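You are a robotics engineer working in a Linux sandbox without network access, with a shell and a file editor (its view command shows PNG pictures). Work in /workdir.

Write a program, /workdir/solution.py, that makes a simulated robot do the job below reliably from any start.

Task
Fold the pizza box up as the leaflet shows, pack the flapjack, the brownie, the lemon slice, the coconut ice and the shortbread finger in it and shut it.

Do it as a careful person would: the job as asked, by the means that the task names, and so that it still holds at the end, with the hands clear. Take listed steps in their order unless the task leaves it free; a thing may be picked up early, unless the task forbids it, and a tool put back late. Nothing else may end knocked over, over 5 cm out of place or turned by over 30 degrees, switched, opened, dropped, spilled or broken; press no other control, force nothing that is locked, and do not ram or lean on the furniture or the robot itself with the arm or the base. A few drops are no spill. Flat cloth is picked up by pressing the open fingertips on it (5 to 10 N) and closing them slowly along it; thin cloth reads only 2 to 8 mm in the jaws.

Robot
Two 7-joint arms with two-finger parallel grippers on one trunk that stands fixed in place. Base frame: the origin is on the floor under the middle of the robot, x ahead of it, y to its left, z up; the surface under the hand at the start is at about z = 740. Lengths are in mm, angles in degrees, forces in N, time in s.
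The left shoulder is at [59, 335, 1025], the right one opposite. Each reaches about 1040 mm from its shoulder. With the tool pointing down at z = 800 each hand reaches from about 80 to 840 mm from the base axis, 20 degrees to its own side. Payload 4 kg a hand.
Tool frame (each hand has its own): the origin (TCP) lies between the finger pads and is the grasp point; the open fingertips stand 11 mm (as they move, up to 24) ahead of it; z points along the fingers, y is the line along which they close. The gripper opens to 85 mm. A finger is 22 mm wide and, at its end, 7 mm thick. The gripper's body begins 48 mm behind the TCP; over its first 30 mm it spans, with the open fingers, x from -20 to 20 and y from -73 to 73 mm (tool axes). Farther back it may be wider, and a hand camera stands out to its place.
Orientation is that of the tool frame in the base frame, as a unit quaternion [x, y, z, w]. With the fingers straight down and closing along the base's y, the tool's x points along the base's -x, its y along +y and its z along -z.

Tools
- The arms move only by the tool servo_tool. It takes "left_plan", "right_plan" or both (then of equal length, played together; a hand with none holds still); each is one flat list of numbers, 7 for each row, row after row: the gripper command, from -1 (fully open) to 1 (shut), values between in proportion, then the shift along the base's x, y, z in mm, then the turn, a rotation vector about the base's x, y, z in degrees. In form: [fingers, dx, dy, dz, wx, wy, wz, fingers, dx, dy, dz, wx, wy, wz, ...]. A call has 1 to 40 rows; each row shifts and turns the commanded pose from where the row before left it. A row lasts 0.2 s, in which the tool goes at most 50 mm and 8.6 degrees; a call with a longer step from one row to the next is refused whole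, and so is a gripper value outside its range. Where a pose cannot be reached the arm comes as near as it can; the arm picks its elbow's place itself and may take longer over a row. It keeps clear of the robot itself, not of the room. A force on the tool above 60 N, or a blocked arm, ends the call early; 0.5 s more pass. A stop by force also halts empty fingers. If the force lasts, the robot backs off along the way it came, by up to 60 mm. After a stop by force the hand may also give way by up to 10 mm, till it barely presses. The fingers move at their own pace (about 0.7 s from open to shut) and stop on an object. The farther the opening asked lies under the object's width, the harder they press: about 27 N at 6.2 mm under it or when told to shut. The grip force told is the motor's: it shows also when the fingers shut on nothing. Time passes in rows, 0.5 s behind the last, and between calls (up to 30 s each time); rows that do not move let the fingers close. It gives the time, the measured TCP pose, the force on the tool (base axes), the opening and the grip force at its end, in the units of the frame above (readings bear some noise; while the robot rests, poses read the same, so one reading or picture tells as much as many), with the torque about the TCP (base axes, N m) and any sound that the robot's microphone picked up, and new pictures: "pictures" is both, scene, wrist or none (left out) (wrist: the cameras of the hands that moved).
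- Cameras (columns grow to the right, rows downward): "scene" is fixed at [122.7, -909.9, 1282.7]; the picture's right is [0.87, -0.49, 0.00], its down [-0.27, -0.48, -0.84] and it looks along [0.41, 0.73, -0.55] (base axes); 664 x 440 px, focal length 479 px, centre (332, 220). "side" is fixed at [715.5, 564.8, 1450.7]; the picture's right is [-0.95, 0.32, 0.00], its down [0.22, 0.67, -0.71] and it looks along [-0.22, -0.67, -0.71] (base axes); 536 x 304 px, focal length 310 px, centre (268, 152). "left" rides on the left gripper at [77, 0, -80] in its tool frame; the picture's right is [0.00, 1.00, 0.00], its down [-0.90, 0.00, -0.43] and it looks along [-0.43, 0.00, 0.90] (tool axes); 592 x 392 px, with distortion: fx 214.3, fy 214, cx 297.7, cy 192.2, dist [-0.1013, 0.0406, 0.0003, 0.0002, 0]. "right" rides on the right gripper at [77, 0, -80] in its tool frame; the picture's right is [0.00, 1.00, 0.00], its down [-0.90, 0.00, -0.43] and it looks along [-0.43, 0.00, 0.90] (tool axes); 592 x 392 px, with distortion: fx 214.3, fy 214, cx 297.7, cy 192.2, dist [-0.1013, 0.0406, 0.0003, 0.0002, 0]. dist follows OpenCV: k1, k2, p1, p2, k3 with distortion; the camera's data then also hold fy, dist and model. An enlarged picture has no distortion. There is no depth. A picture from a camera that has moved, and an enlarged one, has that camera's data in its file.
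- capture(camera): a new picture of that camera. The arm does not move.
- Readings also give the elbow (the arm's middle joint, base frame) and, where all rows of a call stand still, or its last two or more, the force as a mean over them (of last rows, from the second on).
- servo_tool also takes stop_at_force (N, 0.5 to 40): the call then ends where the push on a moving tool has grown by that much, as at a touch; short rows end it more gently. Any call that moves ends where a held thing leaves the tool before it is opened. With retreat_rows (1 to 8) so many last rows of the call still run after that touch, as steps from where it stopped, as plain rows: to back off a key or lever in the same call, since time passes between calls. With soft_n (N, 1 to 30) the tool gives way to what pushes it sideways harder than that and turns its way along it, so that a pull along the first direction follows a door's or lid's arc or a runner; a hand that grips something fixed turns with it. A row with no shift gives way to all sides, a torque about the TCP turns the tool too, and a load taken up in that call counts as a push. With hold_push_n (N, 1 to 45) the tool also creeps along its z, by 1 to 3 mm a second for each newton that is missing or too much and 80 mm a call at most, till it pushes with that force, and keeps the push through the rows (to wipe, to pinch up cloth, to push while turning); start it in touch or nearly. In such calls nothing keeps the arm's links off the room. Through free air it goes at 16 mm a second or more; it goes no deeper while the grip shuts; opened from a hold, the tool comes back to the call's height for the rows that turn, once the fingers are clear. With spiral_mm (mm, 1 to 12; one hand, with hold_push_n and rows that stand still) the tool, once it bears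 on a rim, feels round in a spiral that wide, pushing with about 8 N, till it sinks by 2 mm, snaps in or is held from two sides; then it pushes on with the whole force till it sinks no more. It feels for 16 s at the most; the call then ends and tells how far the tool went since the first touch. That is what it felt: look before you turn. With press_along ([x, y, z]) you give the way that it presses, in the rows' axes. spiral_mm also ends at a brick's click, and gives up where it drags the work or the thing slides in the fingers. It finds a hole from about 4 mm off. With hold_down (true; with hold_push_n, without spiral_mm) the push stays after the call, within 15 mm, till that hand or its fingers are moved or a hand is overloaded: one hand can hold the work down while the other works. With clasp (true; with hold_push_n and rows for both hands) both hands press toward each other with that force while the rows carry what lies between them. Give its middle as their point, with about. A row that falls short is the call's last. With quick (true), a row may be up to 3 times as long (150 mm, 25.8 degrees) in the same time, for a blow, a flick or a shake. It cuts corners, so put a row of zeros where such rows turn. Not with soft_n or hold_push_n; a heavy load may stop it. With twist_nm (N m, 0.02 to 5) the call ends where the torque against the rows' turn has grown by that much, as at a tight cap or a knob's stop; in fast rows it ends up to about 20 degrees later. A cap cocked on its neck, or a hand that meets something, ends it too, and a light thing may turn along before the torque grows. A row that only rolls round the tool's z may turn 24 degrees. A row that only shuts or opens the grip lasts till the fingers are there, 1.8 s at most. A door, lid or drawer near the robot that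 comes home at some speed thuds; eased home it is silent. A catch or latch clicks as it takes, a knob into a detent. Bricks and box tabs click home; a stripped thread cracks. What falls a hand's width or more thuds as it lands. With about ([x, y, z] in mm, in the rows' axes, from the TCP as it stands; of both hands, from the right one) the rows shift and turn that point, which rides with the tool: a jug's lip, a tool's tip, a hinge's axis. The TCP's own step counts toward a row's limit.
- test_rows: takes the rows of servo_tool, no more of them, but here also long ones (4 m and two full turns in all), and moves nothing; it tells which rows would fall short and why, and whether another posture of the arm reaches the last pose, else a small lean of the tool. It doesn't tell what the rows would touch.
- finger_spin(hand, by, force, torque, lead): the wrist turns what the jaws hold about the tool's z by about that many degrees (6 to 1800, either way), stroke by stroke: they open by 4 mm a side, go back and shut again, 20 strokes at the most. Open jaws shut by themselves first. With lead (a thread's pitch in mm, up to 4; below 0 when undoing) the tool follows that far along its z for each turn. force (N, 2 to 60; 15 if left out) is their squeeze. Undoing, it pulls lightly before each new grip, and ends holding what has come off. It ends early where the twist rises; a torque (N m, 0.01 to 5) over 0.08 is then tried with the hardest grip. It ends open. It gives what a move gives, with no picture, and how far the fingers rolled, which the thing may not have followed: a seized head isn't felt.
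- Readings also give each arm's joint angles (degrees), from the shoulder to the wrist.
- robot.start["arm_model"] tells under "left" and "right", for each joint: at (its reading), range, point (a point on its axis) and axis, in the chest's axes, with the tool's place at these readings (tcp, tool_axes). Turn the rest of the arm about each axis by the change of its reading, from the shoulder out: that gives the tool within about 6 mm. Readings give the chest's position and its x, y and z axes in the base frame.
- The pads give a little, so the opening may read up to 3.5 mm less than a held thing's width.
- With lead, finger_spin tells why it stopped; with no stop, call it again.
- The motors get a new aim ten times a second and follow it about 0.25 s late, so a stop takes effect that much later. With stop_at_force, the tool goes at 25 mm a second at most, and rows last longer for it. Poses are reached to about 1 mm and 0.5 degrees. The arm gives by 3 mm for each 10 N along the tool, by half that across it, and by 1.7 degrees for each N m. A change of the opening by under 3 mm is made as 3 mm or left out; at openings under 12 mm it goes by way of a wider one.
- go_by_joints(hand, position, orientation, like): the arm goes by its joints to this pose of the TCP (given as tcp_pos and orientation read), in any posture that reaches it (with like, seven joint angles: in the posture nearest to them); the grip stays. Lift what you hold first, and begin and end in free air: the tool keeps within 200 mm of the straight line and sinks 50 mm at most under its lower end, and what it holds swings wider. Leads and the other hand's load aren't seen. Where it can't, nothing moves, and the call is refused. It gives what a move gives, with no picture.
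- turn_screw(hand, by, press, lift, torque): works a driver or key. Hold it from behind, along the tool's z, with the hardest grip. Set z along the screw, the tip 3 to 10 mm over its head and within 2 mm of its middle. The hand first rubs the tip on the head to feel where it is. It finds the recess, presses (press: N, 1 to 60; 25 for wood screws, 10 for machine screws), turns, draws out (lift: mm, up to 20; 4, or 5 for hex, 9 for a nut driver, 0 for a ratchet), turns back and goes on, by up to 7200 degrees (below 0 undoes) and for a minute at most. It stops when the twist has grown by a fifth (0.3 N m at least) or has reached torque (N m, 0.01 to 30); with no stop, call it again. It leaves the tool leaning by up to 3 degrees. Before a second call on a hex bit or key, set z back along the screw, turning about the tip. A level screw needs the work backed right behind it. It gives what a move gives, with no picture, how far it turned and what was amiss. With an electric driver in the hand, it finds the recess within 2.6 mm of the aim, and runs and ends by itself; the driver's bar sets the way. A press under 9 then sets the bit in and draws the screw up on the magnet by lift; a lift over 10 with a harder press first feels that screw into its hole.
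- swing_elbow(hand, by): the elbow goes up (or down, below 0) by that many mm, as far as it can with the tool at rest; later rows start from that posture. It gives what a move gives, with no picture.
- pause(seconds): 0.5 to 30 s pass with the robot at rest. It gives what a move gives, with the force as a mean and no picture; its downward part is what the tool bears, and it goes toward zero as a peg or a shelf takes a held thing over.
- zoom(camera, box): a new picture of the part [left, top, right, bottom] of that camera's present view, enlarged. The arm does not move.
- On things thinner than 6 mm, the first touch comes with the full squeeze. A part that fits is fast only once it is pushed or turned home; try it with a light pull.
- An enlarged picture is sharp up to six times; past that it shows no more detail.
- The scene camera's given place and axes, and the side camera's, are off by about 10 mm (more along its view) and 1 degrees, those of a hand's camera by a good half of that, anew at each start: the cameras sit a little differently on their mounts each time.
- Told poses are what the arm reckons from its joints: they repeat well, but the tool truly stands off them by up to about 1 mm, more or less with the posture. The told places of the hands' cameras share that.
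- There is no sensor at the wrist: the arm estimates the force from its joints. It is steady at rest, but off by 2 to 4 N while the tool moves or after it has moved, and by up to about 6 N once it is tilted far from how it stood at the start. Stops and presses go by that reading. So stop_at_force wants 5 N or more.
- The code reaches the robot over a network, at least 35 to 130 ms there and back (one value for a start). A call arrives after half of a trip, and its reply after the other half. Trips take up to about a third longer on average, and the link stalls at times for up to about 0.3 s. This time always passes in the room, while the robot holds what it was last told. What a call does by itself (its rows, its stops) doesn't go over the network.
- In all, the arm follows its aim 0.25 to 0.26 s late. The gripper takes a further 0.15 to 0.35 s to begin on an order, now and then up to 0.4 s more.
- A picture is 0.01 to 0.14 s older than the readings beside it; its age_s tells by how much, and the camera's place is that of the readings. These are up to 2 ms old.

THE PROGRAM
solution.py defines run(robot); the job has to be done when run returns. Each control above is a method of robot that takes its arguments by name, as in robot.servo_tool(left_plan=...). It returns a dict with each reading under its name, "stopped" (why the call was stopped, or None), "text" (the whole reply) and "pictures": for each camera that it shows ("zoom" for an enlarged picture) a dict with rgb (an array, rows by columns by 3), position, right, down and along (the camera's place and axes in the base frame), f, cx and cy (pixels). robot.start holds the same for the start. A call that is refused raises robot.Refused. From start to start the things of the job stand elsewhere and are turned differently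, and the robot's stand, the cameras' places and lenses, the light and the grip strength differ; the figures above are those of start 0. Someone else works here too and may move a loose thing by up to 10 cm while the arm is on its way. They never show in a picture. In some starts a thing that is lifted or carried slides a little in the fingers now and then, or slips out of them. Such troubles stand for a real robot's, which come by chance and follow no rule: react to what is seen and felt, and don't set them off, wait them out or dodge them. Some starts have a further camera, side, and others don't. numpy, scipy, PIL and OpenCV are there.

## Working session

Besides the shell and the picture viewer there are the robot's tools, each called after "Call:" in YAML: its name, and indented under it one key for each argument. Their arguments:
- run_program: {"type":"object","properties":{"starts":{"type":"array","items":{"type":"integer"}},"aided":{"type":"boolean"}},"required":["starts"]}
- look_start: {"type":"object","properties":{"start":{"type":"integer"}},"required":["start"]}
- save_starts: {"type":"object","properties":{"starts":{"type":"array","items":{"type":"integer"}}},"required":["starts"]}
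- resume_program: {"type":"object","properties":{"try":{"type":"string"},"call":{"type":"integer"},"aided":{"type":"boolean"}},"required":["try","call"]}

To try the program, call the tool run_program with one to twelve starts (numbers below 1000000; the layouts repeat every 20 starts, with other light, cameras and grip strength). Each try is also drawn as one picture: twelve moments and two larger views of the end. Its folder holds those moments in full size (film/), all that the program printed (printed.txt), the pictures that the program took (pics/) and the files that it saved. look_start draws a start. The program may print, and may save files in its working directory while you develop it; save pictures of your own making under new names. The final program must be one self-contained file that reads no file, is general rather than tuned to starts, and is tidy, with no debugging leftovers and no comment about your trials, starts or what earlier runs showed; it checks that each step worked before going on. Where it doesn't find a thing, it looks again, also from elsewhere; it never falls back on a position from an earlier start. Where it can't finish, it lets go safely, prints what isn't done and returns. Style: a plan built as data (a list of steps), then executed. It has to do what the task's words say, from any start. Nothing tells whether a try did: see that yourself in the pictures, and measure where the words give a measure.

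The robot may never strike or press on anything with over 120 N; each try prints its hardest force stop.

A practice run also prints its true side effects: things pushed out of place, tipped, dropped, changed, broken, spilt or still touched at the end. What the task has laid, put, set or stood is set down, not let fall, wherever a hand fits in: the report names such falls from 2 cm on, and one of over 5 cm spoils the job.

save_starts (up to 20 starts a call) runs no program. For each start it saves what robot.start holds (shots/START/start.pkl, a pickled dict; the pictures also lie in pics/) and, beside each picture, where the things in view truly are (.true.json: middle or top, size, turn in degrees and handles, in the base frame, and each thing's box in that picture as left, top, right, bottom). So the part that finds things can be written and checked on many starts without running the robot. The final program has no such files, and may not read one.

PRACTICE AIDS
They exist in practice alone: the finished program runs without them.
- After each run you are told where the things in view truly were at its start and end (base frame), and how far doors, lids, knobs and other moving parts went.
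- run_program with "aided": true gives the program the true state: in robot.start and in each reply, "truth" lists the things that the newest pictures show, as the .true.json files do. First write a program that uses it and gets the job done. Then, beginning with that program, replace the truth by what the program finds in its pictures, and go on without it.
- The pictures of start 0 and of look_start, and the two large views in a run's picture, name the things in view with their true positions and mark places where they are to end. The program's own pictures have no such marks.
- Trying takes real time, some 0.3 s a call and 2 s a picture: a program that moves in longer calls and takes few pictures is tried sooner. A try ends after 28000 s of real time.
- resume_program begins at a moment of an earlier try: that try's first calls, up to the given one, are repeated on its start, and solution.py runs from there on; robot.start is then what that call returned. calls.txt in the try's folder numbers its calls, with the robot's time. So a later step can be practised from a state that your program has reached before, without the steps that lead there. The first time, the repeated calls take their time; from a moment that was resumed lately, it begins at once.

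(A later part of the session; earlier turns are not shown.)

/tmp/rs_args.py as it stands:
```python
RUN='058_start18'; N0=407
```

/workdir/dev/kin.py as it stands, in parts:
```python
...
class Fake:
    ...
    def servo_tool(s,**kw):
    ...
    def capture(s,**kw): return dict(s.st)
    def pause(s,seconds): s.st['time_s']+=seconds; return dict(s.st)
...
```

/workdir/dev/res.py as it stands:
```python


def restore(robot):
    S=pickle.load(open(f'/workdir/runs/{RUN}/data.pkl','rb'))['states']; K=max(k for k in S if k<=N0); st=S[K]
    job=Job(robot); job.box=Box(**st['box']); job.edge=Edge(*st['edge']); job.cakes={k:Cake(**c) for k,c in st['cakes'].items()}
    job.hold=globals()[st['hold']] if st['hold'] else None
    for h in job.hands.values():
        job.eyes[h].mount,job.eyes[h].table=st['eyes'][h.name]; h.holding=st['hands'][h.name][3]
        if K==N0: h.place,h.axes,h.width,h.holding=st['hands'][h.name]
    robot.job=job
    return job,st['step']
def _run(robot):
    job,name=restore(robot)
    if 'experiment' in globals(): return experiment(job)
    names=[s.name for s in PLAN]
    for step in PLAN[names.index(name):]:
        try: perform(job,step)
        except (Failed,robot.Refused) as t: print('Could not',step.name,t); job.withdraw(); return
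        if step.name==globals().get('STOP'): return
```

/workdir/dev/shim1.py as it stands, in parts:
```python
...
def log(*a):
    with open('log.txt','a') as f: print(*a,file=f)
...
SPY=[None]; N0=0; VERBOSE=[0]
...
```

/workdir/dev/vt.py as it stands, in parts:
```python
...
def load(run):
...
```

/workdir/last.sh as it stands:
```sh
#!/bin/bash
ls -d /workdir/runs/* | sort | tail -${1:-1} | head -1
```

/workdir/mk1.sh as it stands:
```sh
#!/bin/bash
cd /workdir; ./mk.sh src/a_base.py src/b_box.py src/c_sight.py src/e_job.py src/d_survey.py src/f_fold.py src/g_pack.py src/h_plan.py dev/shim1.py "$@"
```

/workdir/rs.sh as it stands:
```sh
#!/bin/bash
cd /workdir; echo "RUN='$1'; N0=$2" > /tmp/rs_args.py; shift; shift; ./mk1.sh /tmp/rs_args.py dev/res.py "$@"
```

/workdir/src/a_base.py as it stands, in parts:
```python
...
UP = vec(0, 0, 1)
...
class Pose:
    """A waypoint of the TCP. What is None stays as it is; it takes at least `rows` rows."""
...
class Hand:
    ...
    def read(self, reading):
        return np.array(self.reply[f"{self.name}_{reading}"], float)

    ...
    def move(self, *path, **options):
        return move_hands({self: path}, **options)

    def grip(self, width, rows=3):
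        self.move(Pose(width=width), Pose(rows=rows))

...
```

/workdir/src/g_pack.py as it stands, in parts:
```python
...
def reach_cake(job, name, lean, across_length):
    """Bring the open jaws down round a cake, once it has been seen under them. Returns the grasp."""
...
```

Call:
run_program:
  starts: [1,2,3,4]
  aided: true

```text
start 1: the program ran to its end; ended at 749 s after 410 calls; force stops 0; side effects: wj shortbread broken; picture: runs/060_start1/film.png
truly, at the start (base frame, mm): pizza box middle [454.0, -235.0, 741.0], turned 165.0 degrees; flapjack middle [423.0, 115.0, 749.0], turned 143.0 degrees; pizza box inside top [453.0, -236.0, 743.0], turned 165.0 degrees; brownie middle [509.0, 140.0, 750.0], turned -15.0 degrees; lemon slice middle [590.0, 168.0, 750.0], turned 149.0 degrees; coconut ice middle [619.0, 32.0, 750.0], turned 169.0 degrees; shortbread finger middle [377.0, 26.0, 748.0], turned 173.0 degrees; pizza box left side middle [565.0, -265.0, 741.0], turned to 0.0 degrees (shut 90.0, open 0.0); pizza box front wall middle [485.0, -118.0, 741.0], turned to -0.0 degrees (shut 90.0, open 0.0); pizza box back wall middle [422.0, -351.0, 741.0], turned to -0.0 degrees (shut 90.0, open 0.0); pizza box left front ear middle [597.0, -147.0, 741.0], turned to -0.0 degrees (shut 90.0, open 0.0); pizza box wall top middle [492.0, -92.0, 741.0], turned to -0.0 degrees (shut 90.0, open 0.0); pizza box left back ear middle [534.0, -381.0, 741.0], turned to 0.0 degrees (shut 90.0, open 0.0); pizza box right side middle [342.0, -205.0, 741.0], turned to 0.0 degrees (shut 90.0, open 0.0); pizza box inner wall middle [499.0, -66.0, 741.0], turned to 0.0 degrees (shut 90.0, open 0.0); pizza box right front ear middle [374.0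, -86.0, 741.0], turned to -0.0 degrees (shut 90.0, open 0.0)
truly, at the end (base frame, mm): pizza box middle [461.0, -118.0, 741.0], turned 165.0 degrees; flapjack middle [486.0, -166.0, 752.0], turned 75.0 degrees; pizza box inside top [460.0, -119.0, 743.0], turned 165.0 degrees; brownie middle [413.0, -161.0, 753.0], turned -15.0 degrees; lemon slice middle [505.0, -93.0, 753.0], turned 75.0 degrees; coconut ice middle [440.0, -57.0, 753.0], turned 165.0 degrees; shortbread finger middle [425.0, -105.0, 751.0], turned 165.0 degrees; pizza box wall top middle [485.0, -27.0, 790.0], turned to 80.2 degrees (shut 90.0, open 0.0); pizza box front wall middle [486.0, -24.0, 766.0], turned to 89.5 degrees (shut 90.0, open 0.0); pizza box inner wall middle [484.0, -31.0, 767.0], turned to 98.8 degrees (shut 90.0, open 0.0); pizza box lid flap middle [482.0, -38.0, 767.0], turned to 102.9 degrees (shut 90.0, open 0.0); pizza box right front ear middle [425.0, -11.0, 766.0], turned to 89.6 degrees (shut 90.0, open 0.0); pizza box back wall middle [435.0, -210.0, 766.0], turned to 90.7 degrees (shut 90.0, open 0.0); pizza box right back ear middle [374.0, -188.0, 766.0], turned to 96.3 degrees (shut 90.0, open 0.0); pizza box left front ear middle [545.0, -44.0, 766.0], turned to 89.6 degrees (shut 90.0, open 0.0); pizza box lid middle [459.0, -122.0, 788.0], turned to 90.4 degrees (shut 90.0, open 0.0)
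truly, parts that move: pizza box left side turns from 90 (shut) to 0 (open) degrees: 0 at the start, -0.1 to 146.5 on the way, 89.4 at the end; pizza box front wall turns from 90 (shut) to 0 (open) degrees: -0 at the start, -0 to 92.4 on the way, 89.5 at the end; pizza box back wall turns from 90 (shut) to 0 (open) degrees: -0 at the start, -0.2 to 90.7 on the way, 90.7 at the end; pizza box left front ear turns from 90 (shut) to 0 (open) degrees: -0 at the start, -27.9 to 148.1 on the way, 89.6 at the end; pizza box wall top turns from 90 (shut) to 0 (open) degrees: -0 at the start, -0 to 98.5 on the way, 80.2 at the end; pizza box left back ear turns from 90 (shut) to 0 (open) degrees: 0 at the start, -27.9 to 165.9 on the way, 97.4 at the end; pizza box right side turns from 90 (shut) to 0 (open) degrees: 0 at the start, 0 to 143.8 on the way, 89.4 at the end; pizza box inner wall turns from 90 (shut) to 0 (open) degrees: 0 at the start, 0 to 108.7 on the way, 98.8 at the end
The box is folded, packed and shut.

start 2: the program ran to its end; ended at 768 s after 396 calls; force stops 0; side effects: none; picture: runs/060_start2/film.png
truly, at the start (base frame, mm): pizza box middle [432.0, -161.0, 741.0], turned 163.0 degrees; flapjack middle [315.0, 26.0, 749.0], turned -152.0 degrees; pizza box inside top [432.0, -162.0, 743.0], turned 163.0 degrees; brownie middle [492.0, 114.0, 750.0], turned 98.0 degrees; lemon slice middle [572.0, 176.0, 750.0], turned 33.0 degrees; coconut ice middle [593.0, 68.0, 750.0], turned 129.0 degrees; shortbread finger middle [375.0, 211.0, 748.0], turned 78.0 degrees; pizza box left side middle [543.0, -194.0, 741.0], turned to 0.0 degrees (shut 90.0, open 0.0); pizza box left front ear middle [578.0, -76.0, 741.0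], turned to -0.0 degrees (shut 90.0, open 0.0); pizza box front wall middle [467.0, -45.0, 741.0], turned to -0.0 degrees (shut 90.0, open 0.0); box leaflet middle [770.0, -198.0, 873.0], turned -86.0 degrees; pizza box wall top middle [474.0, -19.0, 741.0], turned to -0.0 degrees (shut 90.0, open 0.0); pizza box left back ear middle [509.0, -309.0, 741.0], turned to 0.0 degrees (shut 90.0, open 0.0); pizza box inner wall middle [482.0, 7.0, 741.0], turned to 0.0 degrees (shut 90.0, open 0.0); pizza box back wall middle [398.0, -277.0, 741.0], turned to -0.0 degrees (shut 90.0, open 0.0); pizza box right side middle [321.0, -128.0, 741.0], turned to 0.0 degrees (shut 90.0, open 0.0)
truly, at the end (base frame, mm): pizza box middle [456.0, -115.0, 741.0], turned 165.0 degrees; flapjack middle [479.0, -163.0, 752.0], turned -105.0 degrees; pizza box inside top [455.0, -117.0, 743.0], turned 165.0 degrees; brownie middle [406.0, -158.0, 753.0], turned 75.0 degrees; lemon slice middle [500.0, -89.0, 753.0], turned 75.0 degrees; coconut ice middle [434.0, -55.0, 753.0], turned 165.0 degrees; shortbread finger middle [421.0, -104.0, 751.0], turned 165.0 degrees; pizza box wall top middle [481.0, -25.0, 790.0], turned to 81.4 degrees (shut 90.0, open 0.0); pizza box front wall middle [481.0, -22.0, 766.0], turned to 89.5 degrees (shut 90.0, open 0.0); pizza box inner wall middle [479.0, -29.0, 767.0], turned to 97.6 degrees (shut 90.0, open 0.0); pizza box lid flap middle [477.0, -36.0, 766.0], turned to 102.5 degrees (shut 90.0, open 0.0); pizza box right front ear middle [420.0, -9.0, 766.0], turned to 89.6 degrees (shut 90.0, open 0.0); pizza box back wall middle [430.0, -208.0, 766.0], turned to 90.7 degrees (shut 90.0, open 0.0); pizza box right back ear middle [369.0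, -185.0, 766.0], turned to 96.9 degrees (shut 90.0, open 0.0); pizza box left front ear middle [541.0, -42.0, 766.0], turned to 89.6 degrees (shut 90.0, open 0.0); pizza box left back ear middle [494.0, -220.0, 766.0], turned to 95.2 degrees (shut 90.0, open 0.0)
truly, parts that move: pizza box left side turns from 90 (shut) to 0 (open) degrees: 0 at the start, 0 to 146.4 on the way, 89.8 at the end; pizza box left front ear turns from 90 (shut) to 0 (open) degrees: -0 at the start, -27.9 to 149.4 on the way, 89.6 at the end; pizza box front wall turns from 90 (shut) to 0 (open) degrees: -0 at the start, -0 to 92.5 on the way, 89.5 at the end; pizza box wall top turns from 90 (shut) to 0 (open) degrees: -0 at the start, -0 to 98.5 on the way, 81.4 at the end; pizza box left back ear turns from 90 (shut) to 0 (open) degrees: 0 at the start, -27.9 to 161.7 on the way, 95.2 at the end; pizza box inner wall turns from 90 (shut) to 0 (open) degrees: 0 at the start, 0 to 109.2 on the way, 97.6 at the end; pizza box back wall turns from 90 (shut) to 0 (open) degrees: -0 at the start, -0.1 to 90.7 on the way, 90.7 at the end; pizza box right side turns from 90 (shut) to 0 (open) degrees: 0 at the start, 0 to 144.9 on the way, 89.5 at the end
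The box is folded, packed and shut.

start 3: the program ran to its end; ended at 795 s after 417 calls; force stops 0; side effects: none; picture: runs/060_start3/film.png
truly, at the start (base frame, mm): pizza box middle [534.0, -236.0, 741.0], turned 166.0 degrees; flapjack middle [433.0, 209.0, 749.0], turned 133.0 degrees; pizza box inside top [534.0, -237.0, 743.0], turned 166.0 degrees; brownie middle [416.0, 49.0, 750.0], turned 81.0 degrees; lemon slice middle [648.0, 91.0, 750.0], turned -141.0 degrees; coconut ice middle [353.0, -31.0, 750.0], turned 80.0 degrees; shortbread finger middle [537.0, 83.0, 748.0], turned -62.0 degrees; pizza box right side middle [422.0, -209.0, 741.0], turned to 0.0 degrees (shut 90.0, open 0.0); pizza box back wall middle [506.0, -353.0, 741.0], turned to -0.0 degrees (shut 90.0, open 0.0); pizza box right back ear middle [394.0, -325.0, 741.0], turned to 0.0 degrees (shut 90.0, open 0.0); pizza box front wall middle [563.0, -118.0, 741.0], turned to -0.0 degrees (shut 90.0, open 0.0); pizza box left side middle [647.0, -263.0, 741.0], turned to 0.0 degrees (shut 90.0, open 0.0); pizza box right front ear middle [451.0, -90.0, 741.0], turned to -0.0 degrees (shut 90.0, open 0.0); pizza box inner wall middle [576.0, -66.0, 741.0], turned to 0.0 degrees (shut 90.0, open 0.0); pizza box left back ear middle [618.0, -380.0, 741.0], turned to 0.0 degrees (shut 90.0, open 0.0); pizza box wall top middle [569.0, -92.0, 741.0], turned to -0.0 degrees (shut 90.0, open 0.0)
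truly, at the end (base frame, mm): pizza box middle [457.0, -119.0, 741.0], turned 165.0 degrees; flapjack middle [482.0, -168.0, 752.0], turned 76.0 degrees; pizza box inside top [457.0, -120.0, 743.0], turned 165.0 degrees; brownie middle [409.0, -162.0, 753.0], turned 76.0 degrees; lemon slice middle [502.0, -93.0, 753.0], turned -104.0 degrees; coconut ice middle [435.0, -59.0, 753.0], turned -15.0 degrees; shortbread finger middle [422.0, -109.0, 751.0], turned -14.0 degrees; pizza box wall top middle [481.0, -28.0, 790.0], turned to 81.2 degrees (shut 90.0, open 0.0); pizza box front wall middle [481.0, -25.0, 766.0], turned to 89.5 degrees (shut 90.0, open 0.0); pizza box inner wall middle [480.0, -32.0, 767.0], turned to 97.8 degrees (shut 90.0, open 0.0); pizza box right front ear middle [420.0, -12.0, 766.0], turned to 89.6 degrees (shut 90.0, open 0.0); pizza box lid flap middle [478.0, -39.0, 764.0], turned to 102.7 degrees (shut 90.0, open 0.0); pizza box back wall middle [433.0, -212.0, 766.0], turned to 90.7 degrees (shut 90.0, open 0.0); pizza box right back ear middle [372.0, -190.0, 766.0], turned to 96.1 degrees (shut 90.0, open 0.0); pizza box left front ear middle [541.0, -44.0, 766.0], turned to 89.6 degrees (shut 90.0, open 0.0); pizza box left back ear middle [497.0, -222.0, 766.0], turned to 96.4 degrees (shut 90.0, open 0.0)
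truly, parts that move: pizza box right side turns from 90 (shut) to 0 (open) degrees: 0 at the start, 0 to 144.3 on the way, 89.5 at the end; pizza box back wall turns from 90 (shut) to 0 (open) degrees: -0 at the start, -0.2 to 90.7 on the way, 90.7 at the end; pizza box right back ear turns from 90 (shut) to 0 (open) degrees: 0 at the start, -22.9 to 163.9 on the way, 96.1 at the end; pizza box front wall turns from 90 (shut) to 0 (open) degrees: -0 at the start, -0 to 92.6 on the way, 89.5 at the end; pizza box left side turns from 90 (shut) to 0 (open) degrees: 0 at the start, -0.1 to 146 on the way, 89.6 at the end; pizza box right front ear turns from 90 (shut) to 0 (open) degrees: -0 at the start, -22.9 to 146.4 on the way, 89.6 at the end; pizza box inner wall turns from 90 (shut) to 0 (open) degrees: 0 at the start, 0 to 109 on the way, 97.8 at the end; pizza box left back ear turns from 90 (shut) to 0 (open) degrees: 0 at the start, -27.5 to 164.2 on the way, 96.4 at the end
The box is folded, packed and shut.

start 4: the program ran to its end; ended at 754 s after 381 calls; force stops 0; side effects: none; picture: runs/060_start4/film.png
truly, at the start (base frame, mm): pizza box middle [472.0, -356.0, 741.0], turned -167.0 degrees; flapjack middle [444.0, 73.0, 749.0], turned -97.0 degrees; pizza box inside top [473.0, -357.0, 743.0], turned -167.0 degrees; brownie middle [407.0, -17.0, 750.0], turned 64.0 degrees; lemon slice middle [608.0, -7.0, 750.0], turned 78.0 degrees; coconut ice middle [376.0, 164.0, 750.0], turned -22.0 degrees; shortbread finger middle [332.0, -23.0, 748.0], turned -123.0 degrees; pizza box back wall middle [500.0, -473.0, 741.0], turned to -0.0 degrees (shut 90.0, open 0.0); pizza box left side middle [585.0, -329.0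, 741.0], turned to 0.0 degrees (shut 90.0, open 0.0); pizza box left back ear middle [612.0, -447.0, 741.0], turned to 0.0 degrees (shut 90.0, open 0.0); pizza box right side middle [360.0, -382.0, 741.0], turned to 0.0 degrees (shut 90.0, open 0.0); pizza box front wall middle [445.0, -238.0, 741.0], turned to -0.0 degrees (shut 90.0, open 0.0); pizza box right back ear middle [387.0, -499.0, 741.0], turned to 0.0 degrees (shut 90.0, open 0.0); pizza box left front ear middle [557.0, -210.0, 741.0], turned to -0.0 degrees (shut 90.0, open 0.0); pizza box wall top middle [438.0, -212.0, 741.0], turned to -0.0 degrees (shut 90.0, open 0.0); pizza box lid middle [526.0, -586.0, 741.0], turned to 0.0 degrees (shut 90.0, open 0.0)
truly, at the end (base frame, mm): pizza box middle [462.0, -116.0, 741.0], turned 168.0 degrees; flapjack middle [491.0, -163.0, 752.0], turned -102.0 degrees; pizza box inside top [462.0, -118.0, 743.0], turned 168.0 degrees; brownie middle [417.0, -161.0, 753.0], turned -11.0 degrees; lemon slice middle [506.0, -87.0, 753.0], turned 78.0 degrees; coconut ice middle [438.0, -58.0, 753.0], turned -12.0 degrees; shortbread finger middle [427.0, -108.0, 751.0], turned -12.0 degrees; pizza box wall top middle [481.0, -24.0, 790.0], turned to 80.9 degrees (shut 90.0, open 0.0); pizza box front wall middle [482.0, -21.0, 766.0], turned to 89.5 degrees (shut 90.0, open 0.0); pizza box inner wall middle [480.0, -28.0, 767.0], turned to 98.2 degrees (shut 90.0, open 0.0); pizza box lid flap middle [479.0, -35.0, 765.0], turned to 100.8 degrees (shut 90.0, open 0.0); pizza box right front ear middle [420.0, -12.0, 766.0], turned to 89.6 degrees (shut 90.0, open 0.0); pizza box back wall middle [443.0, -210.0, 766.0], turned to 90.8 degrees (shut 90.0, open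 0.0); pizza box right back ear middle [380.0, -191.0, 766.0], turned to 97.3 degrees (shut 90.0, open 0.0); pizza box left front ear middle [542.0, -37.0, 766.0], turned to 89.6 degrees (shut 90.0, open 0.0); pizza box lid middle [461.0, -120.0, 787.0], turned to 91.0 degrees (shut 90.0, open 0.0)
truly, parts that move: pizza box back wall turns from 90 (shut) to 0 (open) degrees: -0 at the start, -0.1 to 90.8 on the way, 90.8 at the end; pizza box left side turns from 90 (shut) to 0 (open) degrees: 0 at the start, -0.1 to 146.6 on the way, 89.8 at the end; pizza box left back ear turns from 90 (shut) to 0 (open) degrees: 0 at the start, -27.9 to 164.9 on the way, 97 at the end; pizza box right side turns from 90 (shut) to 0 (open) degrees: 0 at the start, 0 to 143.7 on the way, 89.5 at the end; pizza box front wall turns from 90 (shut) to 0 (open) degrees: -0 at the start, -0 to 92.6 on the way, 89.5 at the end; pizza box right back ear turns from 90 (shut) to 0 (open) degrees: 0 at the start, -21.1 to 165.5 on the way, 97.3 at the end; pizza box left front ear turns from 90 (shut) to 0 (open) degrees: -0 at the start, -27.9 to 146.2 on the way, 89.6 at the end; pizza box wall top turns from 90 (shut) to 0 (open) degrees: -0 at the start, -0 to 98.5 on the way, 80.9 at the end
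The box is folded, packed and shut.
```

```bash
cd /workdir; grep -v "gap " runs/060_start1/log.txt | cut -c1-170; for s in 2 3 4; do echo == $s; grep "grip w\|stop:\|WITHDRAW\|LOST\|short\|ERR" runs/060_start$s/log.txt | cut -c1-170; done
```

```text
find the blank @0
measure the cameras and the table's edge @4
   mounts [ 0.4  0.5 -0.2  1.4 -1.1  3.3] [-0.8 -0.4  0.6 -2.5  0.8 -4.1] edge 275 0.0108 box 454,-235/164.7 q=948/0.98 [-0.2  0.5 -0.3]
find the cakes @12
   [18] cakes br 510,140 m0.6 e1 le 592,169 m0.9 e2 fl 424,116 m0.6 e2 co 621,32 m0.7 e2 sh 377,27 m1.2 e1
bring the blank to the edge @18
   [33] box 393,-286/175.1 d=[17.  4. -4.] q=543/0.97 
   [48] box 382,-289/178.0 d=[ 6.  1. -1.] q=559/0.98 
   [63] box 379,-289/179.0 d=[ 3.  1. -0.] q=554/0.98 
raise the right side @63
   [76] box 381,-289/178.9 d=[ 2. -0. -0.] q=230/0.99  RS=52(50)
break the far creases @76
   [99] box 382,-288/178.4 d=[ 3.  1. -0.] q=539/0.98  RS=51 LS=20 LW=18
set the right side upright @99
   [108] off left 10/0 [ 63.  49. -18.  96.  67.  30. -39.] [-8.4  5.2 11.4]
   [112] box 383,-289/178.6 d=[ 0. -1.  0.] q=216/0.96  RS=86(85)
raise the left side @112
   [130] box 382,-290/178.2 d=[-1. -2. -0.] q=243/0.98  LS=46(46)
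set the left side upright @130
   [133] off right 9/1 [-35.  63. -51.  86.  32.  76. 126.] [ 9.7 -2.   6.1]
   [137] box 383,-291/178.1 d=[ 1. -0. -0.] q=208/0.89  LS=87(87)
fold the back ears in @137
   [146] box 383,-292/178.2 d=[-0. -1.  0.] q=241/0.91  RB=80(82) LB=83(82)
fold the front ears in @146
   [166] box 384,-291/178.3 d=[1. 0. 0.] q=229/1.00  RF=84(82) LF=83(84)
bring the front panels over the edge @166
   [186] box 324,-309/178.8 d=[ 5.  1. -1.] q=470/0.99 
raise the front wall @186
   [198] box 324,-310/178.9 d=[ 0. -0.  0.] q=225/1.00  FW=36(48) WT=40(26) IW=11
roll the inner wall down and lock it @198
   [212] pinch w 9.2 f 25.8
   [215] pinch w 0.0 f 23.4
   [216] heard: click, click
   [216] pinch w 0.0 f 20.4
   [217] pinch w 0.0 f 23.1
bring the lid's wing over the edge @219
press the back ears home @236
   [251] box 321,-311/179.5 d=[ 2. -2. -0.] q=229/1.00  RB=93(97) LB=92(98)
raise the back wall @251
   [257] box 321,-311/179.4 d=[ 0. -0. -0.] q=194/0.98  BW=22
fold the left wing @257
   [271] box 322,-320/179.3 d=[ 0. -8. -0.] q=212/0.99  B=21
   [278] box 322,-320/179.1 d=[ 0. -1. -0.] q=212/1.00  LW=55(56)
fold the right wing @278
   [285] box 321,-321/179.9 d=[-1. -1.  1.] q=217/0.99  RW=62(54)
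raise the lid's flap @285
   [292] box 321,-322/180.0 d=[-0. -0.  0.] q=205/1.00  FL=48(50)
fold the lid's flap over @292
   [299] box 321,-322/180.0 d=[ 0. -0.  0.] q=195/1.00  FL=104(103)
slide the box back onto the table @299
   [305] box 320,-293/179.9 d=[-1. 30. -0.] q=434/0.99  BW=21
pack the flapjack @318
   [320] flap misfit 0.94 d=[ 0.2 -1.2 -4.8] err=[1.6 0.2]
   [322] grip w 30.4 f 3.3
   [330] flap misfit 1.43 d=[ 4.   0.2 -0.8] err=[3.6 0.1]
pack the brownie @330
   [332] brow misfit 1.47 d=[-0.5  0.   1.5] err=[ 0.6 -0.2]
   [334] grip w 40.4 f 2.2
   [342] brow misfit 2.11 d=[1.2 4.2 4. ] err=[0.8 5. ]
pack the lemon slice @342
   [344] lemo misfit 1.38 d=[-0.2 -2.  -1.5] err=[ 1.3 -1.2]
   [346] grip w 30.4 f 3.3
   [354] lemo misfit 1.61 d=[ 0.2  1.  -0.8] err=[0.3 0.9]
pack the coconut ice @354
   [356] coco misfit 0.97 d=[-2.2 -0.5  0. ] err=[-0.4 -1. ]
   [358] grip w 40.0 f 1.4
   [366] coco misfit 0.90 d=[ 0.8  0.5 -1.2] err=[-0.5 -0.8]
pack the shortbread finger @366
   [368] shor misfit 1.41 d=[ 0.8 -1.  -0.5] err=[ 1.1 -0.2]
   [370] stop: stopped in row 6 (left hand): the held thing left the tool; the commanded pose is now the 
   [370] grip w 23.2 f 0.5
   [371] grip w 23.6 f 1.0
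   [379] shor misfit 1.35 d=[-1.2  0.  -0.2] err=[ 1.3 -0.2]
bring the box between the hands @379
shut the lid @391
   [410] box 461,-118/164.5 d=[7. 3. 0.] q=484/1.00  BW=91(91) LID=86(90)
end 410 748.4 real 1088
== 2
   [294] grip w 30.7 f 3.4
   [306] grip w 40.8 f 2.8
   [318] grip w 30.7 f 3.0
   [330] grip w 40.3 f 2.3
pack the shortbread finger @338
   [342] grip w 23.3 f 0.0
   [357] grip w 25.2 f 3.4
== 3
   [309] stop: stopped in row 6 (left hand): the held thing left the tool; the commanded pose is now the 
   [309] grip w 30.7 f 2.8
   [310] grip w 30.7 f 2.2
   [322] grip w 40.3 f 2.2
   [333] grip w 48.5 f 0.1
   [343] grip w 48.5 f 0.1
   [354] grip w 30.3 f 2.8
   [366] grip w 40.0 f 2.3
pack the shortbread finger @374
   [378] grip w 24.8 f 2.9
== 4
   [294] grip w 30.4 f 3.3
   [306] grip w 40.4 f 2.5
   [318] grip w 30.4 f 3.1
   [330] grip w 40.0 f 1.7
pack the shortbread finger @338
   [342] grip w 24.4 f 4.7
```

```bash
cd /workdir && python - <<'E'
import pickle
for run in ('060_start1','060_start4'):
    D=pickle.load(open(f'runs/{run}/data.pkl','rb'))
    last=None
    for p in D['pics']:
        t=p['truth'].get('shortbread finger')
        if t and p['step'].startswith(('pack the short','bring the box b')): print(run,p['n'],p['cam'],{k:v for k,v in t.items() if k!='box'})
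E
ls runs/060_start1/pics | tail -22
```

```text
060_start1 368 left {'name': 'shortbread finger', 'centre': [377.0, 26.0, 748.0], 'size': [66.0, 28.0, 17.0], 'yaw': 173.0, 'tilt': 0, 'foot_top_z': [740.0, 757.0]}
060_start1 373 left {'name': 'shortbread finger', 'centre': [396.0, -200.0, 813.0], 'size': [66.0, 28.0, 17.0], 'yaw': 179.0, 'tilt': 0, 'foot_top_z': [804.0, 821.0]}
060_start1 374 right {'name': 'shortbread finger', 'centre': [396.0, -200.0, 813.0], 'size': [66.0, 28.0, 17.0], 'yaw': 179.0, 'tilt': 0, 'foot_top_z': [804.0, 821.0]}
060_start1 379 left {'name': 'shortbread finger', 'centre': [397.0, -199.0, 751.0], 'size': [66.0, 28.0, 17.0], 'yaw': 179.0, 'tilt': 0, 'foot_top_z': [743.0, 760.0]}
060_start1 381 left {'name': 'shortbread finger', 'centre': [397.0, -199.0, 751.0], 'size': [66.0, 28.0, 17.0], 'yaw': 179.0, 'tilt': 0, 'foot_top_z': [743.0, 760.0]}
060_start1 382 right {'name': 'shortbread finger', 'centre': [397.0, -199.0, 751.0], 'size': [66.0, 28.0, 17.0], 'yaw': 179.0, 'tilt': 0, 'foot_top_z': [743.0, 760.0]}
060_start1 390 left {'name': 'shortbread finger', 'centre': [419.0, -109.0, 751.0], 'size': [66.0, 28.0, 17.0], 'yaw': 164.0, 'tilt': 0, 'foot_top_z': [743.0, 760.0]}
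060_start1 391 right {'name': 'shortbread finger', 'centre': [419.0, -109.0, 751.0], 'size': [66.0, 28.0, 17.0], 'yaw': 164.0, 'tilt': 0, 'foot_top_z': [743.0, 760.0]}
060_start4 340 left {'name': 'shortbread finger', 'centre': [332.0, -23.0, 748.0], 'size': [66.0, 28.0, 17.0], 'yaw': -123.0, 'tilt': 0, 'foot_top_z': [740.0, 757.0]}
060_start4 344 left {'name': 'shortbread finger', 'centre': [399.0, -201.0, 811.0], 'size': [66.0, 28.0, 17.0], 'yaw': 0.0, 'tilt': 0, 'foot_top_z': [802.0, 819.0]}
060_start4 345 right {'name': 'shortbread finger', 'centre': [399.0, -201.0, 811.0], 'size': [66.0, 28.0, 17.0], 'yaw': 0.0, 'tilt': 0, 'foot_top_z': [802.0, 819.0]}
060_start4 350 left {'name': 'shortbread finger', 'centre': [399.0, -201.0, 751.0], 'size': [66.0, 28.0, 17.0], 'yaw': 0.0, 'tilt': 0, 'foot_top_z': [743.0, 760.0]}
060_start4 352 left {'name': 'shortbread finger', 'centre': [399.0, -201.0, 751.0], 'size': [66.0, 28.0, 17.0], 'yaw': 0.0, 'tilt': 0, 'foot_top_z': [743.0, 760.0]}
060_start4 353 right {'name': 'shortbread finger', 'centre': [399.0, -201.0, 751.0], 'size': [66.0, 28.0, 17.0], 'yaw': 0.0, 'tilt': 0, 'foot_top_z': [743.0, 760.0]}
060_start4 361 left {'name': 'shortbread finger', 'centre': [421.0, -111.0, 751.0], 'size': [66.0, 28.0, 17.0], 'yaw': -15.0, 'tilt': 0, 'foot_top_z': [743.0, 760.0]}
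060_start4 362 right {'name': 'shortbread finger', 'centre': [421.0, -111.0, 751.0], 'size': [66.0, 28.0, 17.0], 'yaw': -15.0, 'tilt': 0, 'foot_top_z': [743.0, 760.0]}
422_left.json
422_left.png
423_right.json
423_right.png
428_left.json
428_left.png
430_left.json
430_left.png
431_right.json
431_right.png
439_left.json
439_left.png
440_right.json
440_right.png
443_left.json
443_left.png
444_right.json
444_right.png
459_left.json
459_left.png
460_right.json
460_right.png
```

```bash
cd /workdir && cat > /tmp/x.py <<'E'
def experiment(job):
    h=job.left
    def rd(tag,w):
        n0=SPY[0].n; h.grip(w,rows=3); extra=SPY[0].n-n0-1
        fs=[];ws=[]
        for _ in range(3):
            fs.append(float(h.read('grasp_force'))); ws.append(float(h.read('width'))); h.move(Pose())
        return f"{tag}:{np.mean(ws)-W:.1f}/{np.mean(fs):.1f}"+'!'*extra
    for name,lean in (('shortbread finger',15),('flapjack',20),('brownie',20)):
        _,W=reach_cake(job,name,lean,False)
        SPY[0].step='x'
        def gentle():
            h.grip(W+1.5); o=[rd('a',W-1.5),rd('b',W-4.5)]; h.grip(W+14); return o
        def direct():
            o=[rd('D',W-4.5)]; h.grip(W+14); return o
        log(name,W,*gentle(),'|',*gentle(),'|',*gentle(),'|',*direct(),*direct(),*direct(),'|',*gentle())
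        h.move(Pose(h.place+80*UP))
E
./rs.sh 060_start1 318 /tmp/x.py
```

```text
(no output)
```

Call:
resume_program:
  try: "060_start1"
  call: 318
  aided: true

```text
start 1: the program ran to its end; ended at 818 s after 181 calls; force stops 0; side effects: wj flapjack broken; picture: runs/061_start1/film.png
truly, at the start (base frame, mm): pizza box middle [454.0, -235.0, 741.0], turned 165.0 degrees; flapjack middle [423.0, 115.0, 749.0], turned 143.0 degrees; pizza box inside top [453.0, -236.0, 743.0], turned 165.0 degrees; brownie middle [509.0, 140.0, 750.0], turned -15.0 degrees; lemon slice middle [590.0, 168.0, 750.0], turned 149.0 degrees; coconut ice middle [619.0, 32.0, 750.0], turned 169.0 degrees; shortbread finger middle [377.0, 26.0, 748.0], turned 173.0 degrees; pizza box left side middle [565.0, -265.0, 741.0], turned to 0.0 degrees (shut 90.0, open 0.0); pizza box front wall middle [485.0, -118.0, 741.0], turned to -0.0 degrees (shut 90.0, open 0.0); pizza box back wall middle [422.0, -351.0, 741.0], turned to -0.0 degrees (shut 90.0, open 0.0); pizza box left front ear middle [597.0, -147.0, 741.0], turned to -0.0 degrees (shut 90.0, open 0.0); pizza box wall top middle [492.0, -92.0, 741.0], turned to -0.0 degrees (shut 90.0, open 0.0); pizza box left back ear middle [534.0, -381.0, 741.0], turned to 0.0 degrees (shut 90.0, open 0.0); pizza box right side middle [342.0, -205.0, 741.0], turned to 0.0 degrees (shut 90.0, open 0.0); pizza box inner wall middle [499.0, -66.0, 741.0], turned to 0.0 degrees (shut 90.0, open 0.0); pizza box right front ear middle [374.0, -86.0, 741.0], turned to -0.0 degrees (shut 90.0, open 0.0)
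truly, at the end (base frame, mm): pizza box middle [435.0, -200.0, 741.0], turned 179.0 degrees; flapjack middle [423.0, 115.0, 749.0], turned 138.0 degrees; pizza box inside top [435.0, -202.0, 743.0], turned 179.0 degrees; brownie middle [507.0, 140.0, 750.0], turned -15.0 degrees; lemon slice middle [590.0, 168.0, 750.0], turned 149.0 degrees; coconut ice middle [619.0, 32.0, 750.0], turned 169.0 degrees; shortbread finger middle [377.0, 25.0, 748.0], turned 173.0 degrees; pizza box lid flap middle [432.0, -501.0, 843.0], turned to 103.1 degrees (shut 90.0, open 0.0); pizza box right lid wing middle [335.0, -423.0, 809.0], turned to 54.4 degrees (shut 90.0, open 0.0); pizza box lid middle [432.0, -427.0, 794.0], turned to -1.7 degrees (shut 90.0, open 0.0); pizza box left lid wing middle [530.0, -425.0, 809.0], turned to 55.8 degrees (shut 90.0, open 0.0); pizza box right back ear middle [369.0, -290.0, 766.0], turned to 96.2 degrees (shut 90.0, open 0.0); pizza box back wall middle [434.0, -319.0, 751.0], turned to 23.0 degrees (shut 90.0, open 0.0); pizza box left back ear middle [499.0, -291.0, 766.0], turned to 97.4 degrees (shut 90.0, open 0.0); pizza box left front ear middle [498.0, -108.0, 766.0], turned to 89.6 degrees (shut 90.0, open 0.0); pizza box wall top middle [436.0, -107.0, 790.0], turned to 80.6 degrees (shut 90.0, open 0.0)
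truly, parts that move: pizza box left side turns from 90 (shut) to 0 (open) degrees: 0 at the start, -0.1 to 146.5 on the way, 89.4 at the end; pizza box front wall turns from 90 (shut) to 0 (open) degrees: -0 at the start, -0 to 92.4 on the way, 89.5 at the end; pizza box back wall turns from 90 (shut) to 0 (open) degrees: -0 at the start, -0.2 to 23 on the way, 23 at the end; pizza box left front ear turns from 90 (shut) to 0 (open) degrees: -0 at the start, -27.9 to 148.1 on the way, 89.6 at the end; pizza box wall top turns from 90 (shut) to 0 (open) degrees: -0 at the start, -0 to 98.5 on the way, 80.6 at the end; pizza box left back ear turns from 90 (shut) to 0 (open) degrees: 0 at the start, -27.9 to 165.9 on the way, 97.4 at the end; pizza box right side turns from 90 (shut) to 0 (open) degrees: 0 at the start, 0 to 143.8 on the way, 88.8 at the end; pizza box inner wall turns from 90 (shut) to 0 (open) degrees: 0 at the start, 0 to 108.7 on the way, 98.5 at the end
```

```bash
cd /workdir && cat $(./last.sh)/log.txt | cut -c1-220
```

```text
   [320] shor misfit 1.42 d=[ 0.  -1.  -0.2] err=[ 0.3 -0.2]
shortbread finger 28 a:-1.2/0.7 b:-3.6/4.5 | a:-1.2/1.0 b:-3.6/4.5 | a:-1.2/1.3 b:-3.6/4.9 | D:-3.2/4.2 D:-3.2/3.9 D:-2.8/3.3 | a:-2.4/2.3 b:-3.6/4.5
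   [379] flap misfit 0.89 d=[ 0.  -1.2 -5. ] err=[1.3 0.2]
flapjack 34 a:-1.6/1.4 b:-4.0/4.0 | a:-2.5/2.0 b:-3.6/1.2! | a:-1.6/0.0 b:-4.4/1.3 | D:-4.0/1.0 D:-3.6/0.9 D:-4.4/1.1 | a:-1.6/0.1 b:-4.0/1.0
   [439] brow misfit 1.63 d=[-3.   1.  -0.2] err=[-1.9  0.8]
brownie 44 a:-2.8/1.5 b:-3.6/1.0!! | a:-1.6/0.1 b:-4.0/1.3 | a:-1.2/0.0 b:-3.6/0.9! | D:-4.0/1.3 D:-3.6/0.8 D:-4.4/1.8 | a:-1.6/0.1 b:-4.0/1.5
end 499 817.6 real 243
```

```bash
cd /workdir && cat > /tmp/x.py <<'E'
def experiment(job):
    h=job.left; R=job.robot; rng=np.random.default_rng(1)
    def cmd(w,dz): return R.servo_tool(left_plan=[1-2*w/85,0,0,dz,0,0,0])
    def series(w,n=7):
        r=cmd(w,0.3); t0=r['time_s']; o=[f"{r['left_width']-W:.1f}/{r['left_grasp_force']}"+'!'*bool(r['stopped'])]
        for _ in range(n):
            r=R.r.capture(camera='scene'); o.append(f"{r['time_s']-t0:.1f}:{r['left_width']-W:.1f}/{r['left_grasp_force']}")
        return ' '.join(o)
    for name,lean in (('shortbread finger',15),('lemon slice',10)):
        _,W=reach_cake(job,name,lean,False)
        SPY[0].step='x'; log(name)
        for start in (14,14,14,30,30,3,3):
            R.servo_tool(left_plan=[1-2*(W+start)/85,0,0,-0.3,0,0,0]); R.pause(seconds=1)
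            log(start,series(W-4.5))
        R.servo_tool(left_plan=[1-2*(W+14)/85,0,0,0,0,0,0]); h.width=W+14
        h.move(Pose(h.place+80*UP))
E
./rs.sh 060_start1 318 /tmp/x.py
```

```text
(no output)
```

Call:
resume_program:
  try: "060_start1"
  call: 318

```text
start 1: the program crashed; ended at 617 s after 7 calls; force stops 0; side effects: wj shortbread is still touched; picture: runs/062_start1/film.png
truly, at the start (base frame, mm): pizza box middle [454.0, -235.0, 741.0], turned 165.0 degrees; flapjack middle [423.0, 115.0, 749.0], turned 143.0 degrees; pizza box inside top [453.0, -236.0, 743.0], turned 165.0 degrees; brownie middle [509.0, 140.0, 750.0], turned -15.0 degrees; lemon slice middle [590.0, 168.0, 750.0], turned 149.0 degrees; coconut ice middle [619.0, 32.0, 750.0], turned 169.0 degrees; shortbread finger middle [377.0, 26.0, 748.0], turned 173.0 degrees; pizza box left side middle [565.0, -265.0, 741.0], turned to 0.0 degrees (shut 90.0, open 0.0); pizza box front wall middle [485.0, -118.0, 741.0], turned to -0.0 degrees (shut 90.0, open 0.0); pizza box back wall middle [422.0, -351.0, 741.0], turned to -0.0 degrees (shut 90.0, open 0.0); pizza box left front ear middle [597.0, -147.0, 741.0], turned to -0.0 degrees (shut 90.0, open 0.0); pizza box wall top middle [492.0, -92.0, 741.0], turned to -0.0 degrees (shut 90.0, open 0.0); pizza box left back ear middle [534.0, -381.0, 741.0], turned to 0.0 degrees (shut 90.0, open 0.0); pizza box right side middle [342.0, -205.0, 741.0], turned to 0.0 degrees (shut 90.0, open 0.0); pizza box inner wall middle [499.0, -66.0, 741.0], turned to 0.0 degrees (shut 90.0, open 0.0); pizza box right front ear middle [374.0, -86.0, 741.0], turned to -0.0 degrees (shut 90.0, open 0.0)
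truly, at the end (base frame, mm): pizza box middle [435.0, -200.0, 741.0], turned 179.0 degrees; flapjack middle [423.0, 115.0, 749.0], turned 143.0 degrees; pizza box inside top [435.0, -202.0, 743.0], turned 179.0 degrees; brownie middle [509.0, 140.0, 750.0], turned -15.0 degrees; lemon slice middle [590.0, 168.0, 750.0], turned 149.0 degrees; coconut ice middle [619.0, 32.0, 750.0], turned 169.0 degrees; shortbread finger middle [377.0, 25.0, 749.0], turned 173.0 degrees; pizza box front wall middle [436.0, -104.0, 766.0], turned to 89.5 degrees (shut 90.0, open 0.0); pizza box wall top middle [436.0, -107.0, 790.0], turned to 80.6 degrees (shut 90.0, open 0.0); pizza box inner wall middle [436.0, -111.0, 767.0], turned to 98.5 degrees (shut 90.0, open 0.0); pizza box left front ear middle [498.0, -108.0, 766.0], turned to 89.6 degrees (shut 90.0, open 0.0); pizza box lid flap middle [432.0, -501.0, 843.0], turned to 103.1 degrees (shut 90.0, open 0.0); pizza box right lid wing middle [335.0, -423.0, 809.0], turned to 54.4 degrees (shut 90.0, open 0.0); pizza box lid middle [432.0, -427.0, 794.0], turned to -1.7 degrees (shut 90.0, open 0.0); pizza box right side middle [343.0, -200.0, 766.0], turned to 88.8 degrees (shut 90.0, open 0.0); pizza box left lid wing middle [530.0, -425.0, 809.0], turned to 55.8 degrees (shut 90.0, open 0.0)
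truly, parts that move: pizza box left side turns from 90 (shut) to 0 (open) degrees: 0 at the start, 0 to 0 on the way, 0 at the end; pizza box front wall turns from 90 (shut) to 0 (open) degrees: -0 at the start, -0 to 89.5 on the way, 89.5 at the end; pizza box back wall turns from 90 (shut) to 0 (open) degrees: -0 at the start, -0 to -0 on the way, -0 at the end; pizza box left front ear turns from 90 (shut) to 0 (open) degrees: -0 at the start, -0 to 89.6 on the way, 89.6 at the end; pizza box wall top turns from 90 (shut) to 0 (open) degrees: -0 at the start, -0 to 80.6 on the way, 80.6 at the end; pizza box left back ear turns from 90 (shut) to 0 (open) degrees: 0 at the start, 0 to 0 on the way, 0 at the end; pizza box right side turns from 90 (shut) to 0 (open) degrees: 0 at the start, 0 to 88.8 on the way, 88.8 at the end; pizza box inner wall turns from 90 (shut) to 0 (open) degrees: 0 at the start, 0 to 98.5 on the way, 98.5 at the end
Traceback (most recent call last):
  File "solution.py", line 1545, in run
    try: _run(s)
         ~~~~^^^
  File "solution.py", line 1562, in _run
    if 'experiment' in globals(): return experiment(job)
                                         ~~~~~~~~~~^^^^^
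  File "solution.py", line 1581, in experiment
    log(start,series(W-4.5))
              ~~~~~~^^^^^^^
  File "solution.py", line 1574, in series
    r=R.r.capture(camera='scene'); o.append(f"{r['time_s']-t0:.1f}:{r['left_width']-W:.1f}/{r['left_grasp_force']}")
                                               ~^^^^^^^^^^
KeyError: 'time_s'
```

```bash
cd /workdir && cat $(./last.sh)/log.txt | cut -c1-220
```

```text
   [320] shor misfit 1.42 d=[ 0.  -0.8 -0.2] 
shortbread finger
end 324 616.6 real 8
```

```bash
cd /workdir && cat > /tmp/x.py <<'E'
def experiment(job):
    h=job.left; R=job.robot; rng=np.random.default_rng(1)
    def cmd(w,dz): return R.servo_tool(left_plan=[1-2*w/85,0,0,dz,0,0,0])
    def fmt(r): return f"{r['left_width']-W:.1f}/{r['left_grasp_force']}"+'!'*bool(r['stopped'])
    def series(w):
        t0=SPY[0].t; r=cmd(w,0.3); o=[f"{r['time_s']-t0:.2f}",fmt(r)]
        for _ in range(3): o.append(fmt(R.pause(seconds=0.5)))
        return ' '.join(o)
    for name,lean in (('shortbread finger',15),('lemon slice',10)):
        _,W=reach_cake(job,name,lean,False)
        SPY[0].step='x'; log(name)
        for start in (14,14,14,20,25,30,30,35,40,45,3,3):
            R.servo_tool(left_plan=[1-2*(W+start)/85,0,0,-0.3,0,0,0]); R.pause(seconds=1)
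            log(start,series(W-4.5))
        R.servo_tool(left_plan=[1-2*(W+14)/85,0,0,0,0,0,0]); h.width=W+14
        h.move(Pose(h.place+80*UP))
E
./rs.sh 060_start1 318 /tmp/x.py
```

```text
(no output)
```

Call:
resume_program:
  try: "060_start1"
  call: 318

```text
start 1: the program ran to its end; ended at 801 s after 154 calls; force stops 0; side effects: wj lemon broken; wj shortbread broken; picture: runs/063_start1/film.png
truly, at the start (base frame, mm): pizza box middle [454.0, -235.0, 741.0], turned 165.0 degrees; flapjack middle [423.0, 115.0, 749.0], turned 143.0 degrees; pizza box inside top [453.0, -236.0, 743.0], turned 165.0 degrees; brownie middle [509.0, 140.0, 750.0], turned -15.0 degrees; lemon slice middle [590.0, 168.0, 750.0], turned 149.0 degrees; coconut ice middle [619.0, 32.0, 750.0], turned 169.0 degrees; shortbread finger middle [377.0, 26.0, 748.0], turned 173.0 degrees; pizza box left side middle [565.0, -265.0, 741.0], turned to 0.0 degrees (shut 90.0, open 0.0); pizza box front wall middle [485.0, -118.0, 741.0], turned to -0.0 degrees (shut 90.0, open 0.0); pizza box back wall middle [422.0, -351.0, 741.0], turned to -0.0 degrees (shut 90.0, open 0.0); pizza box left front ear middle [597.0, -147.0, 741.0], turned to -0.0 degrees (shut 90.0, open 0.0); pizza box wall top middle [492.0, -92.0, 741.0], turned to -0.0 degrees (shut 90.0, open 0.0); pizza box left back ear middle [534.0, -381.0, 741.0], turned to 0.0 degrees (shut 90.0, open 0.0); pizza box right side middle [342.0, -205.0, 741.0], turned to 0.0 degrees (shut 90.0, open 0.0); pizza box inner wall middle [499.0, -66.0, 741.0], turned to 0.0 degrees (shut 90.0, open 0.0); pizza box right front ear middle [374.0, -86.0, 741.0], turned to -0.0 degrees (shut 90.0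, open 0.0)
truly, at the end (base frame, mm): pizza box middle [435.0, -200.0, 741.0], turned 179.0 degrees; flapjack middle [423.0, 115.0, 749.0], turned 143.0 degrees; pizza box inside top [435.0, -202.0, 743.0], turned 179.0 degrees; brownie middle [509.0, 140.0, 750.0], turned -15.0 degrees; lemon slice middle [590.0, 167.0, 750.0], turned 148.0 degrees; coconut ice middle [619.0, 32.0, 750.0], turned 169.0 degrees; shortbread finger middle [378.0, 25.0, 748.0], turned 173.0 degrees; pizza box lid flap middle [432.0, -501.0, 843.0], turned to 103.1 degrees (shut 90.0, open 0.0); pizza box right lid wing middle [335.0, -423.0, 809.0], turned to 54.4 degrees (shut 90.0, open 0.0); pizza box lid middle [432.0, -427.0, 794.0], turned to -1.7 degrees (shut 90.0, open 0.0); pizza box left lid wing middle [530.0, -425.0, 809.0], turned to 55.8 degrees (shut 90.0, open 0.0); pizza box right back ear middle [369.0, -290.0, 766.0], turned to 96.2 degrees (shut 90.0, open 0.0); pizza box back wall middle [434.0, -319.0, 751.0], turned to 23.0 degrees (shut 90.0, open 0.0); pizza box left back ear middle [499.0, -291.0, 766.0], turned to 97.4 degrees (shut 90.0, open 0.0); pizza box right side middle [343.0, -200.0, 766.0], turned to 88.8 degrees (shut 90.0, open 0.0); pizza box left front ear middle [498.0, -108.0, 766.0], turned to 89.6 degrees (shut 90.0, open 0.0)
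truly, parts that move: pizza box left side turns from 90 (shut) to 0 (open) degrees: 0 at the start, 0 to 0 on the way, 0 at the end; pizza box front wall turns from 90 (shut) to 0 (open) degrees: -0 at the start, -0 to 89.5 on the way, 89.5 at the end; pizza box back wall turns from 90 (shut) to 0 (open) degrees: -0 at the start, -0 to 23 on the way, 23 at the end; pizza box left front ear turns from 90 (shut) to 0 (open) degrees: -0 at the start, -0 to 89.6 on the way, 89.6 at the end; pizza box wall top turns from 90 (shut) to 0 (open) degrees: -0 at the start, -0 to 80.6 on the way, 80.6 at the end; pizza box left back ear turns from 90 (shut) to 0 (open) degrees: 0 at the start, 0 to 97.4 on the way, 97.4 at the end; pizza box right side turns from 90 (shut) to 0 (open) degrees: 0 at the start, 0 to 88.8 on the way, 88.8 at the end; pizza box inner wall turns from 90 (shut) to 0 (open) degrees: 0 at the start, 0 to 98.5 on the way, 98.5 at the end
```

```bash
cd /workdir && cat $(./last.sh)/log.txt | cut -c1-220
```

```text
   [320] shor misfit 1.43 d=[ 0.2 -0.8 -0.2] 
shortbread finger
14 1.40 -3.2/3.3 -3.2/3.5 -3.2/4.0 -3.2/3.3
14 1.20 -3.2/3.5 -2.8/3.6 -2.8/4.0 -2.8/3.4
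14 1.60 -3.6/4.2 -3.2/3.8 -3.2/3.7 -3.2/3.9
20 1.20 -3.2/3.2 -3.2/3.6 -3.2/3.2 -3.2/3.9
25 2.00 -4.0/16.8 -4.4/2.1 -4.4/1.2 -4.4/0.9
30 1.40 -4.0/0.8 -4.0/0.6 -4.0/1.5 -4.0/0.9
30 1.10 -5.2/3.4 -5.2/2.8 -5.2/2.9 -5.2/2.7
35 1.90 -8.8/15.5! -4.4/0.8 -4.4/0.5 -4.4/0.5
40 1.40 -4.4/0.6 -4.4/0.8 -4.4/1.4 -4.4/1.0
45 1.40 -4.0/0.3 -4.0/0.8 -4.0/0.1 -4.0/0.1
3 1.10 -4.0/0.0 -4.0/0.1 -4.0/0.0 -4.0/0.5
3 1.10 -4.0/0.0 -4.0/0.0 -4.0/0.1 -4.0/0.0
   [397] lemo misfit 1.39 d=[ 0.  -2.  -1.5] 
lemon slice
14 1.40 -4.0/3.3 -4.0/3.6 -4.0/3.9 -4.0/3.6
14 1.10 -4.0/3.3 -4.0/4.0 -4.0/3.7 -4.0/4.0
14 2.00 -4.0/3.7 -4.4/0.0 -4.0/1.0 -4.0/0.4
20 2.30 -4.0/0.0! -3.6/0.9 -3.6/0.7 -3.6/0.9
25 1.20 -4.0/1.3 -4.0/0.3 -4.4/0.7 -4.0/0.7
30 1.20 -3.6/1.1 -4.0/1.4 -4.0/0.5 -4.0/1.0
30 1.40 -3.6/0.4 -3.6/0.9 -3.6/0.5 -3.6/0.9
35 1.40 -4.0/1.2 -4.0/1.1 -4.4/1.7 -4.4/0.8
40 1.50 -3.2/1.2 -3.2/0.9 -3.2/1.1 -3.2/1.3
45 1.80 -3.6/0.8 -3.6/1.4 -3.6/0.4 -3.6/0.7
3 1.20 -4.4/1.0 -4.4/1.2 -4.4/1.2 -4.4/0.8
3 1.00 -4.0/1.1 -4.0/0.6 -4.0/1.3 -4.0/1.0
end 472 801.5 real 213
```

```bash
cd /workdir && cat > /tmp/x.py <<'E'
def experiment(job):
    h=job.left; R=job.robot; SPY[0].step='x'
    def cmd(w,dz,n=1): return R.servo_tool(left_plan=[1-2*w/85,0,0,dz/n,0,0,0]*n)
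    def fmt(r): return f"{r['left_width']-29.5:.1f}"+(f"/{r['left_grasp_force']}" if r['left_grasp_force']>0.4 else '')+'!'*bool(r['stopped'])
    for tag,dz,n in (('still',0,1),('move1',6,1),('move3',9,3)):
        o=[]
        for k in range(30):
            cmd(50,-dz); R.pause(seconds=0.7)
            t0=SPY[0].t; r=cmd(29.5,dz,n); r2=R.pause(seconds=0.5)
            o.append(f"{r['time_s']-t0:.1f}:{fmt(r)},{fmt(r2)}")
        log(tag,' '.join(o))
    log(r['text'])
E
./rs.sh 060_start1 318 /tmp/x.py
```

```text
(no output)
```

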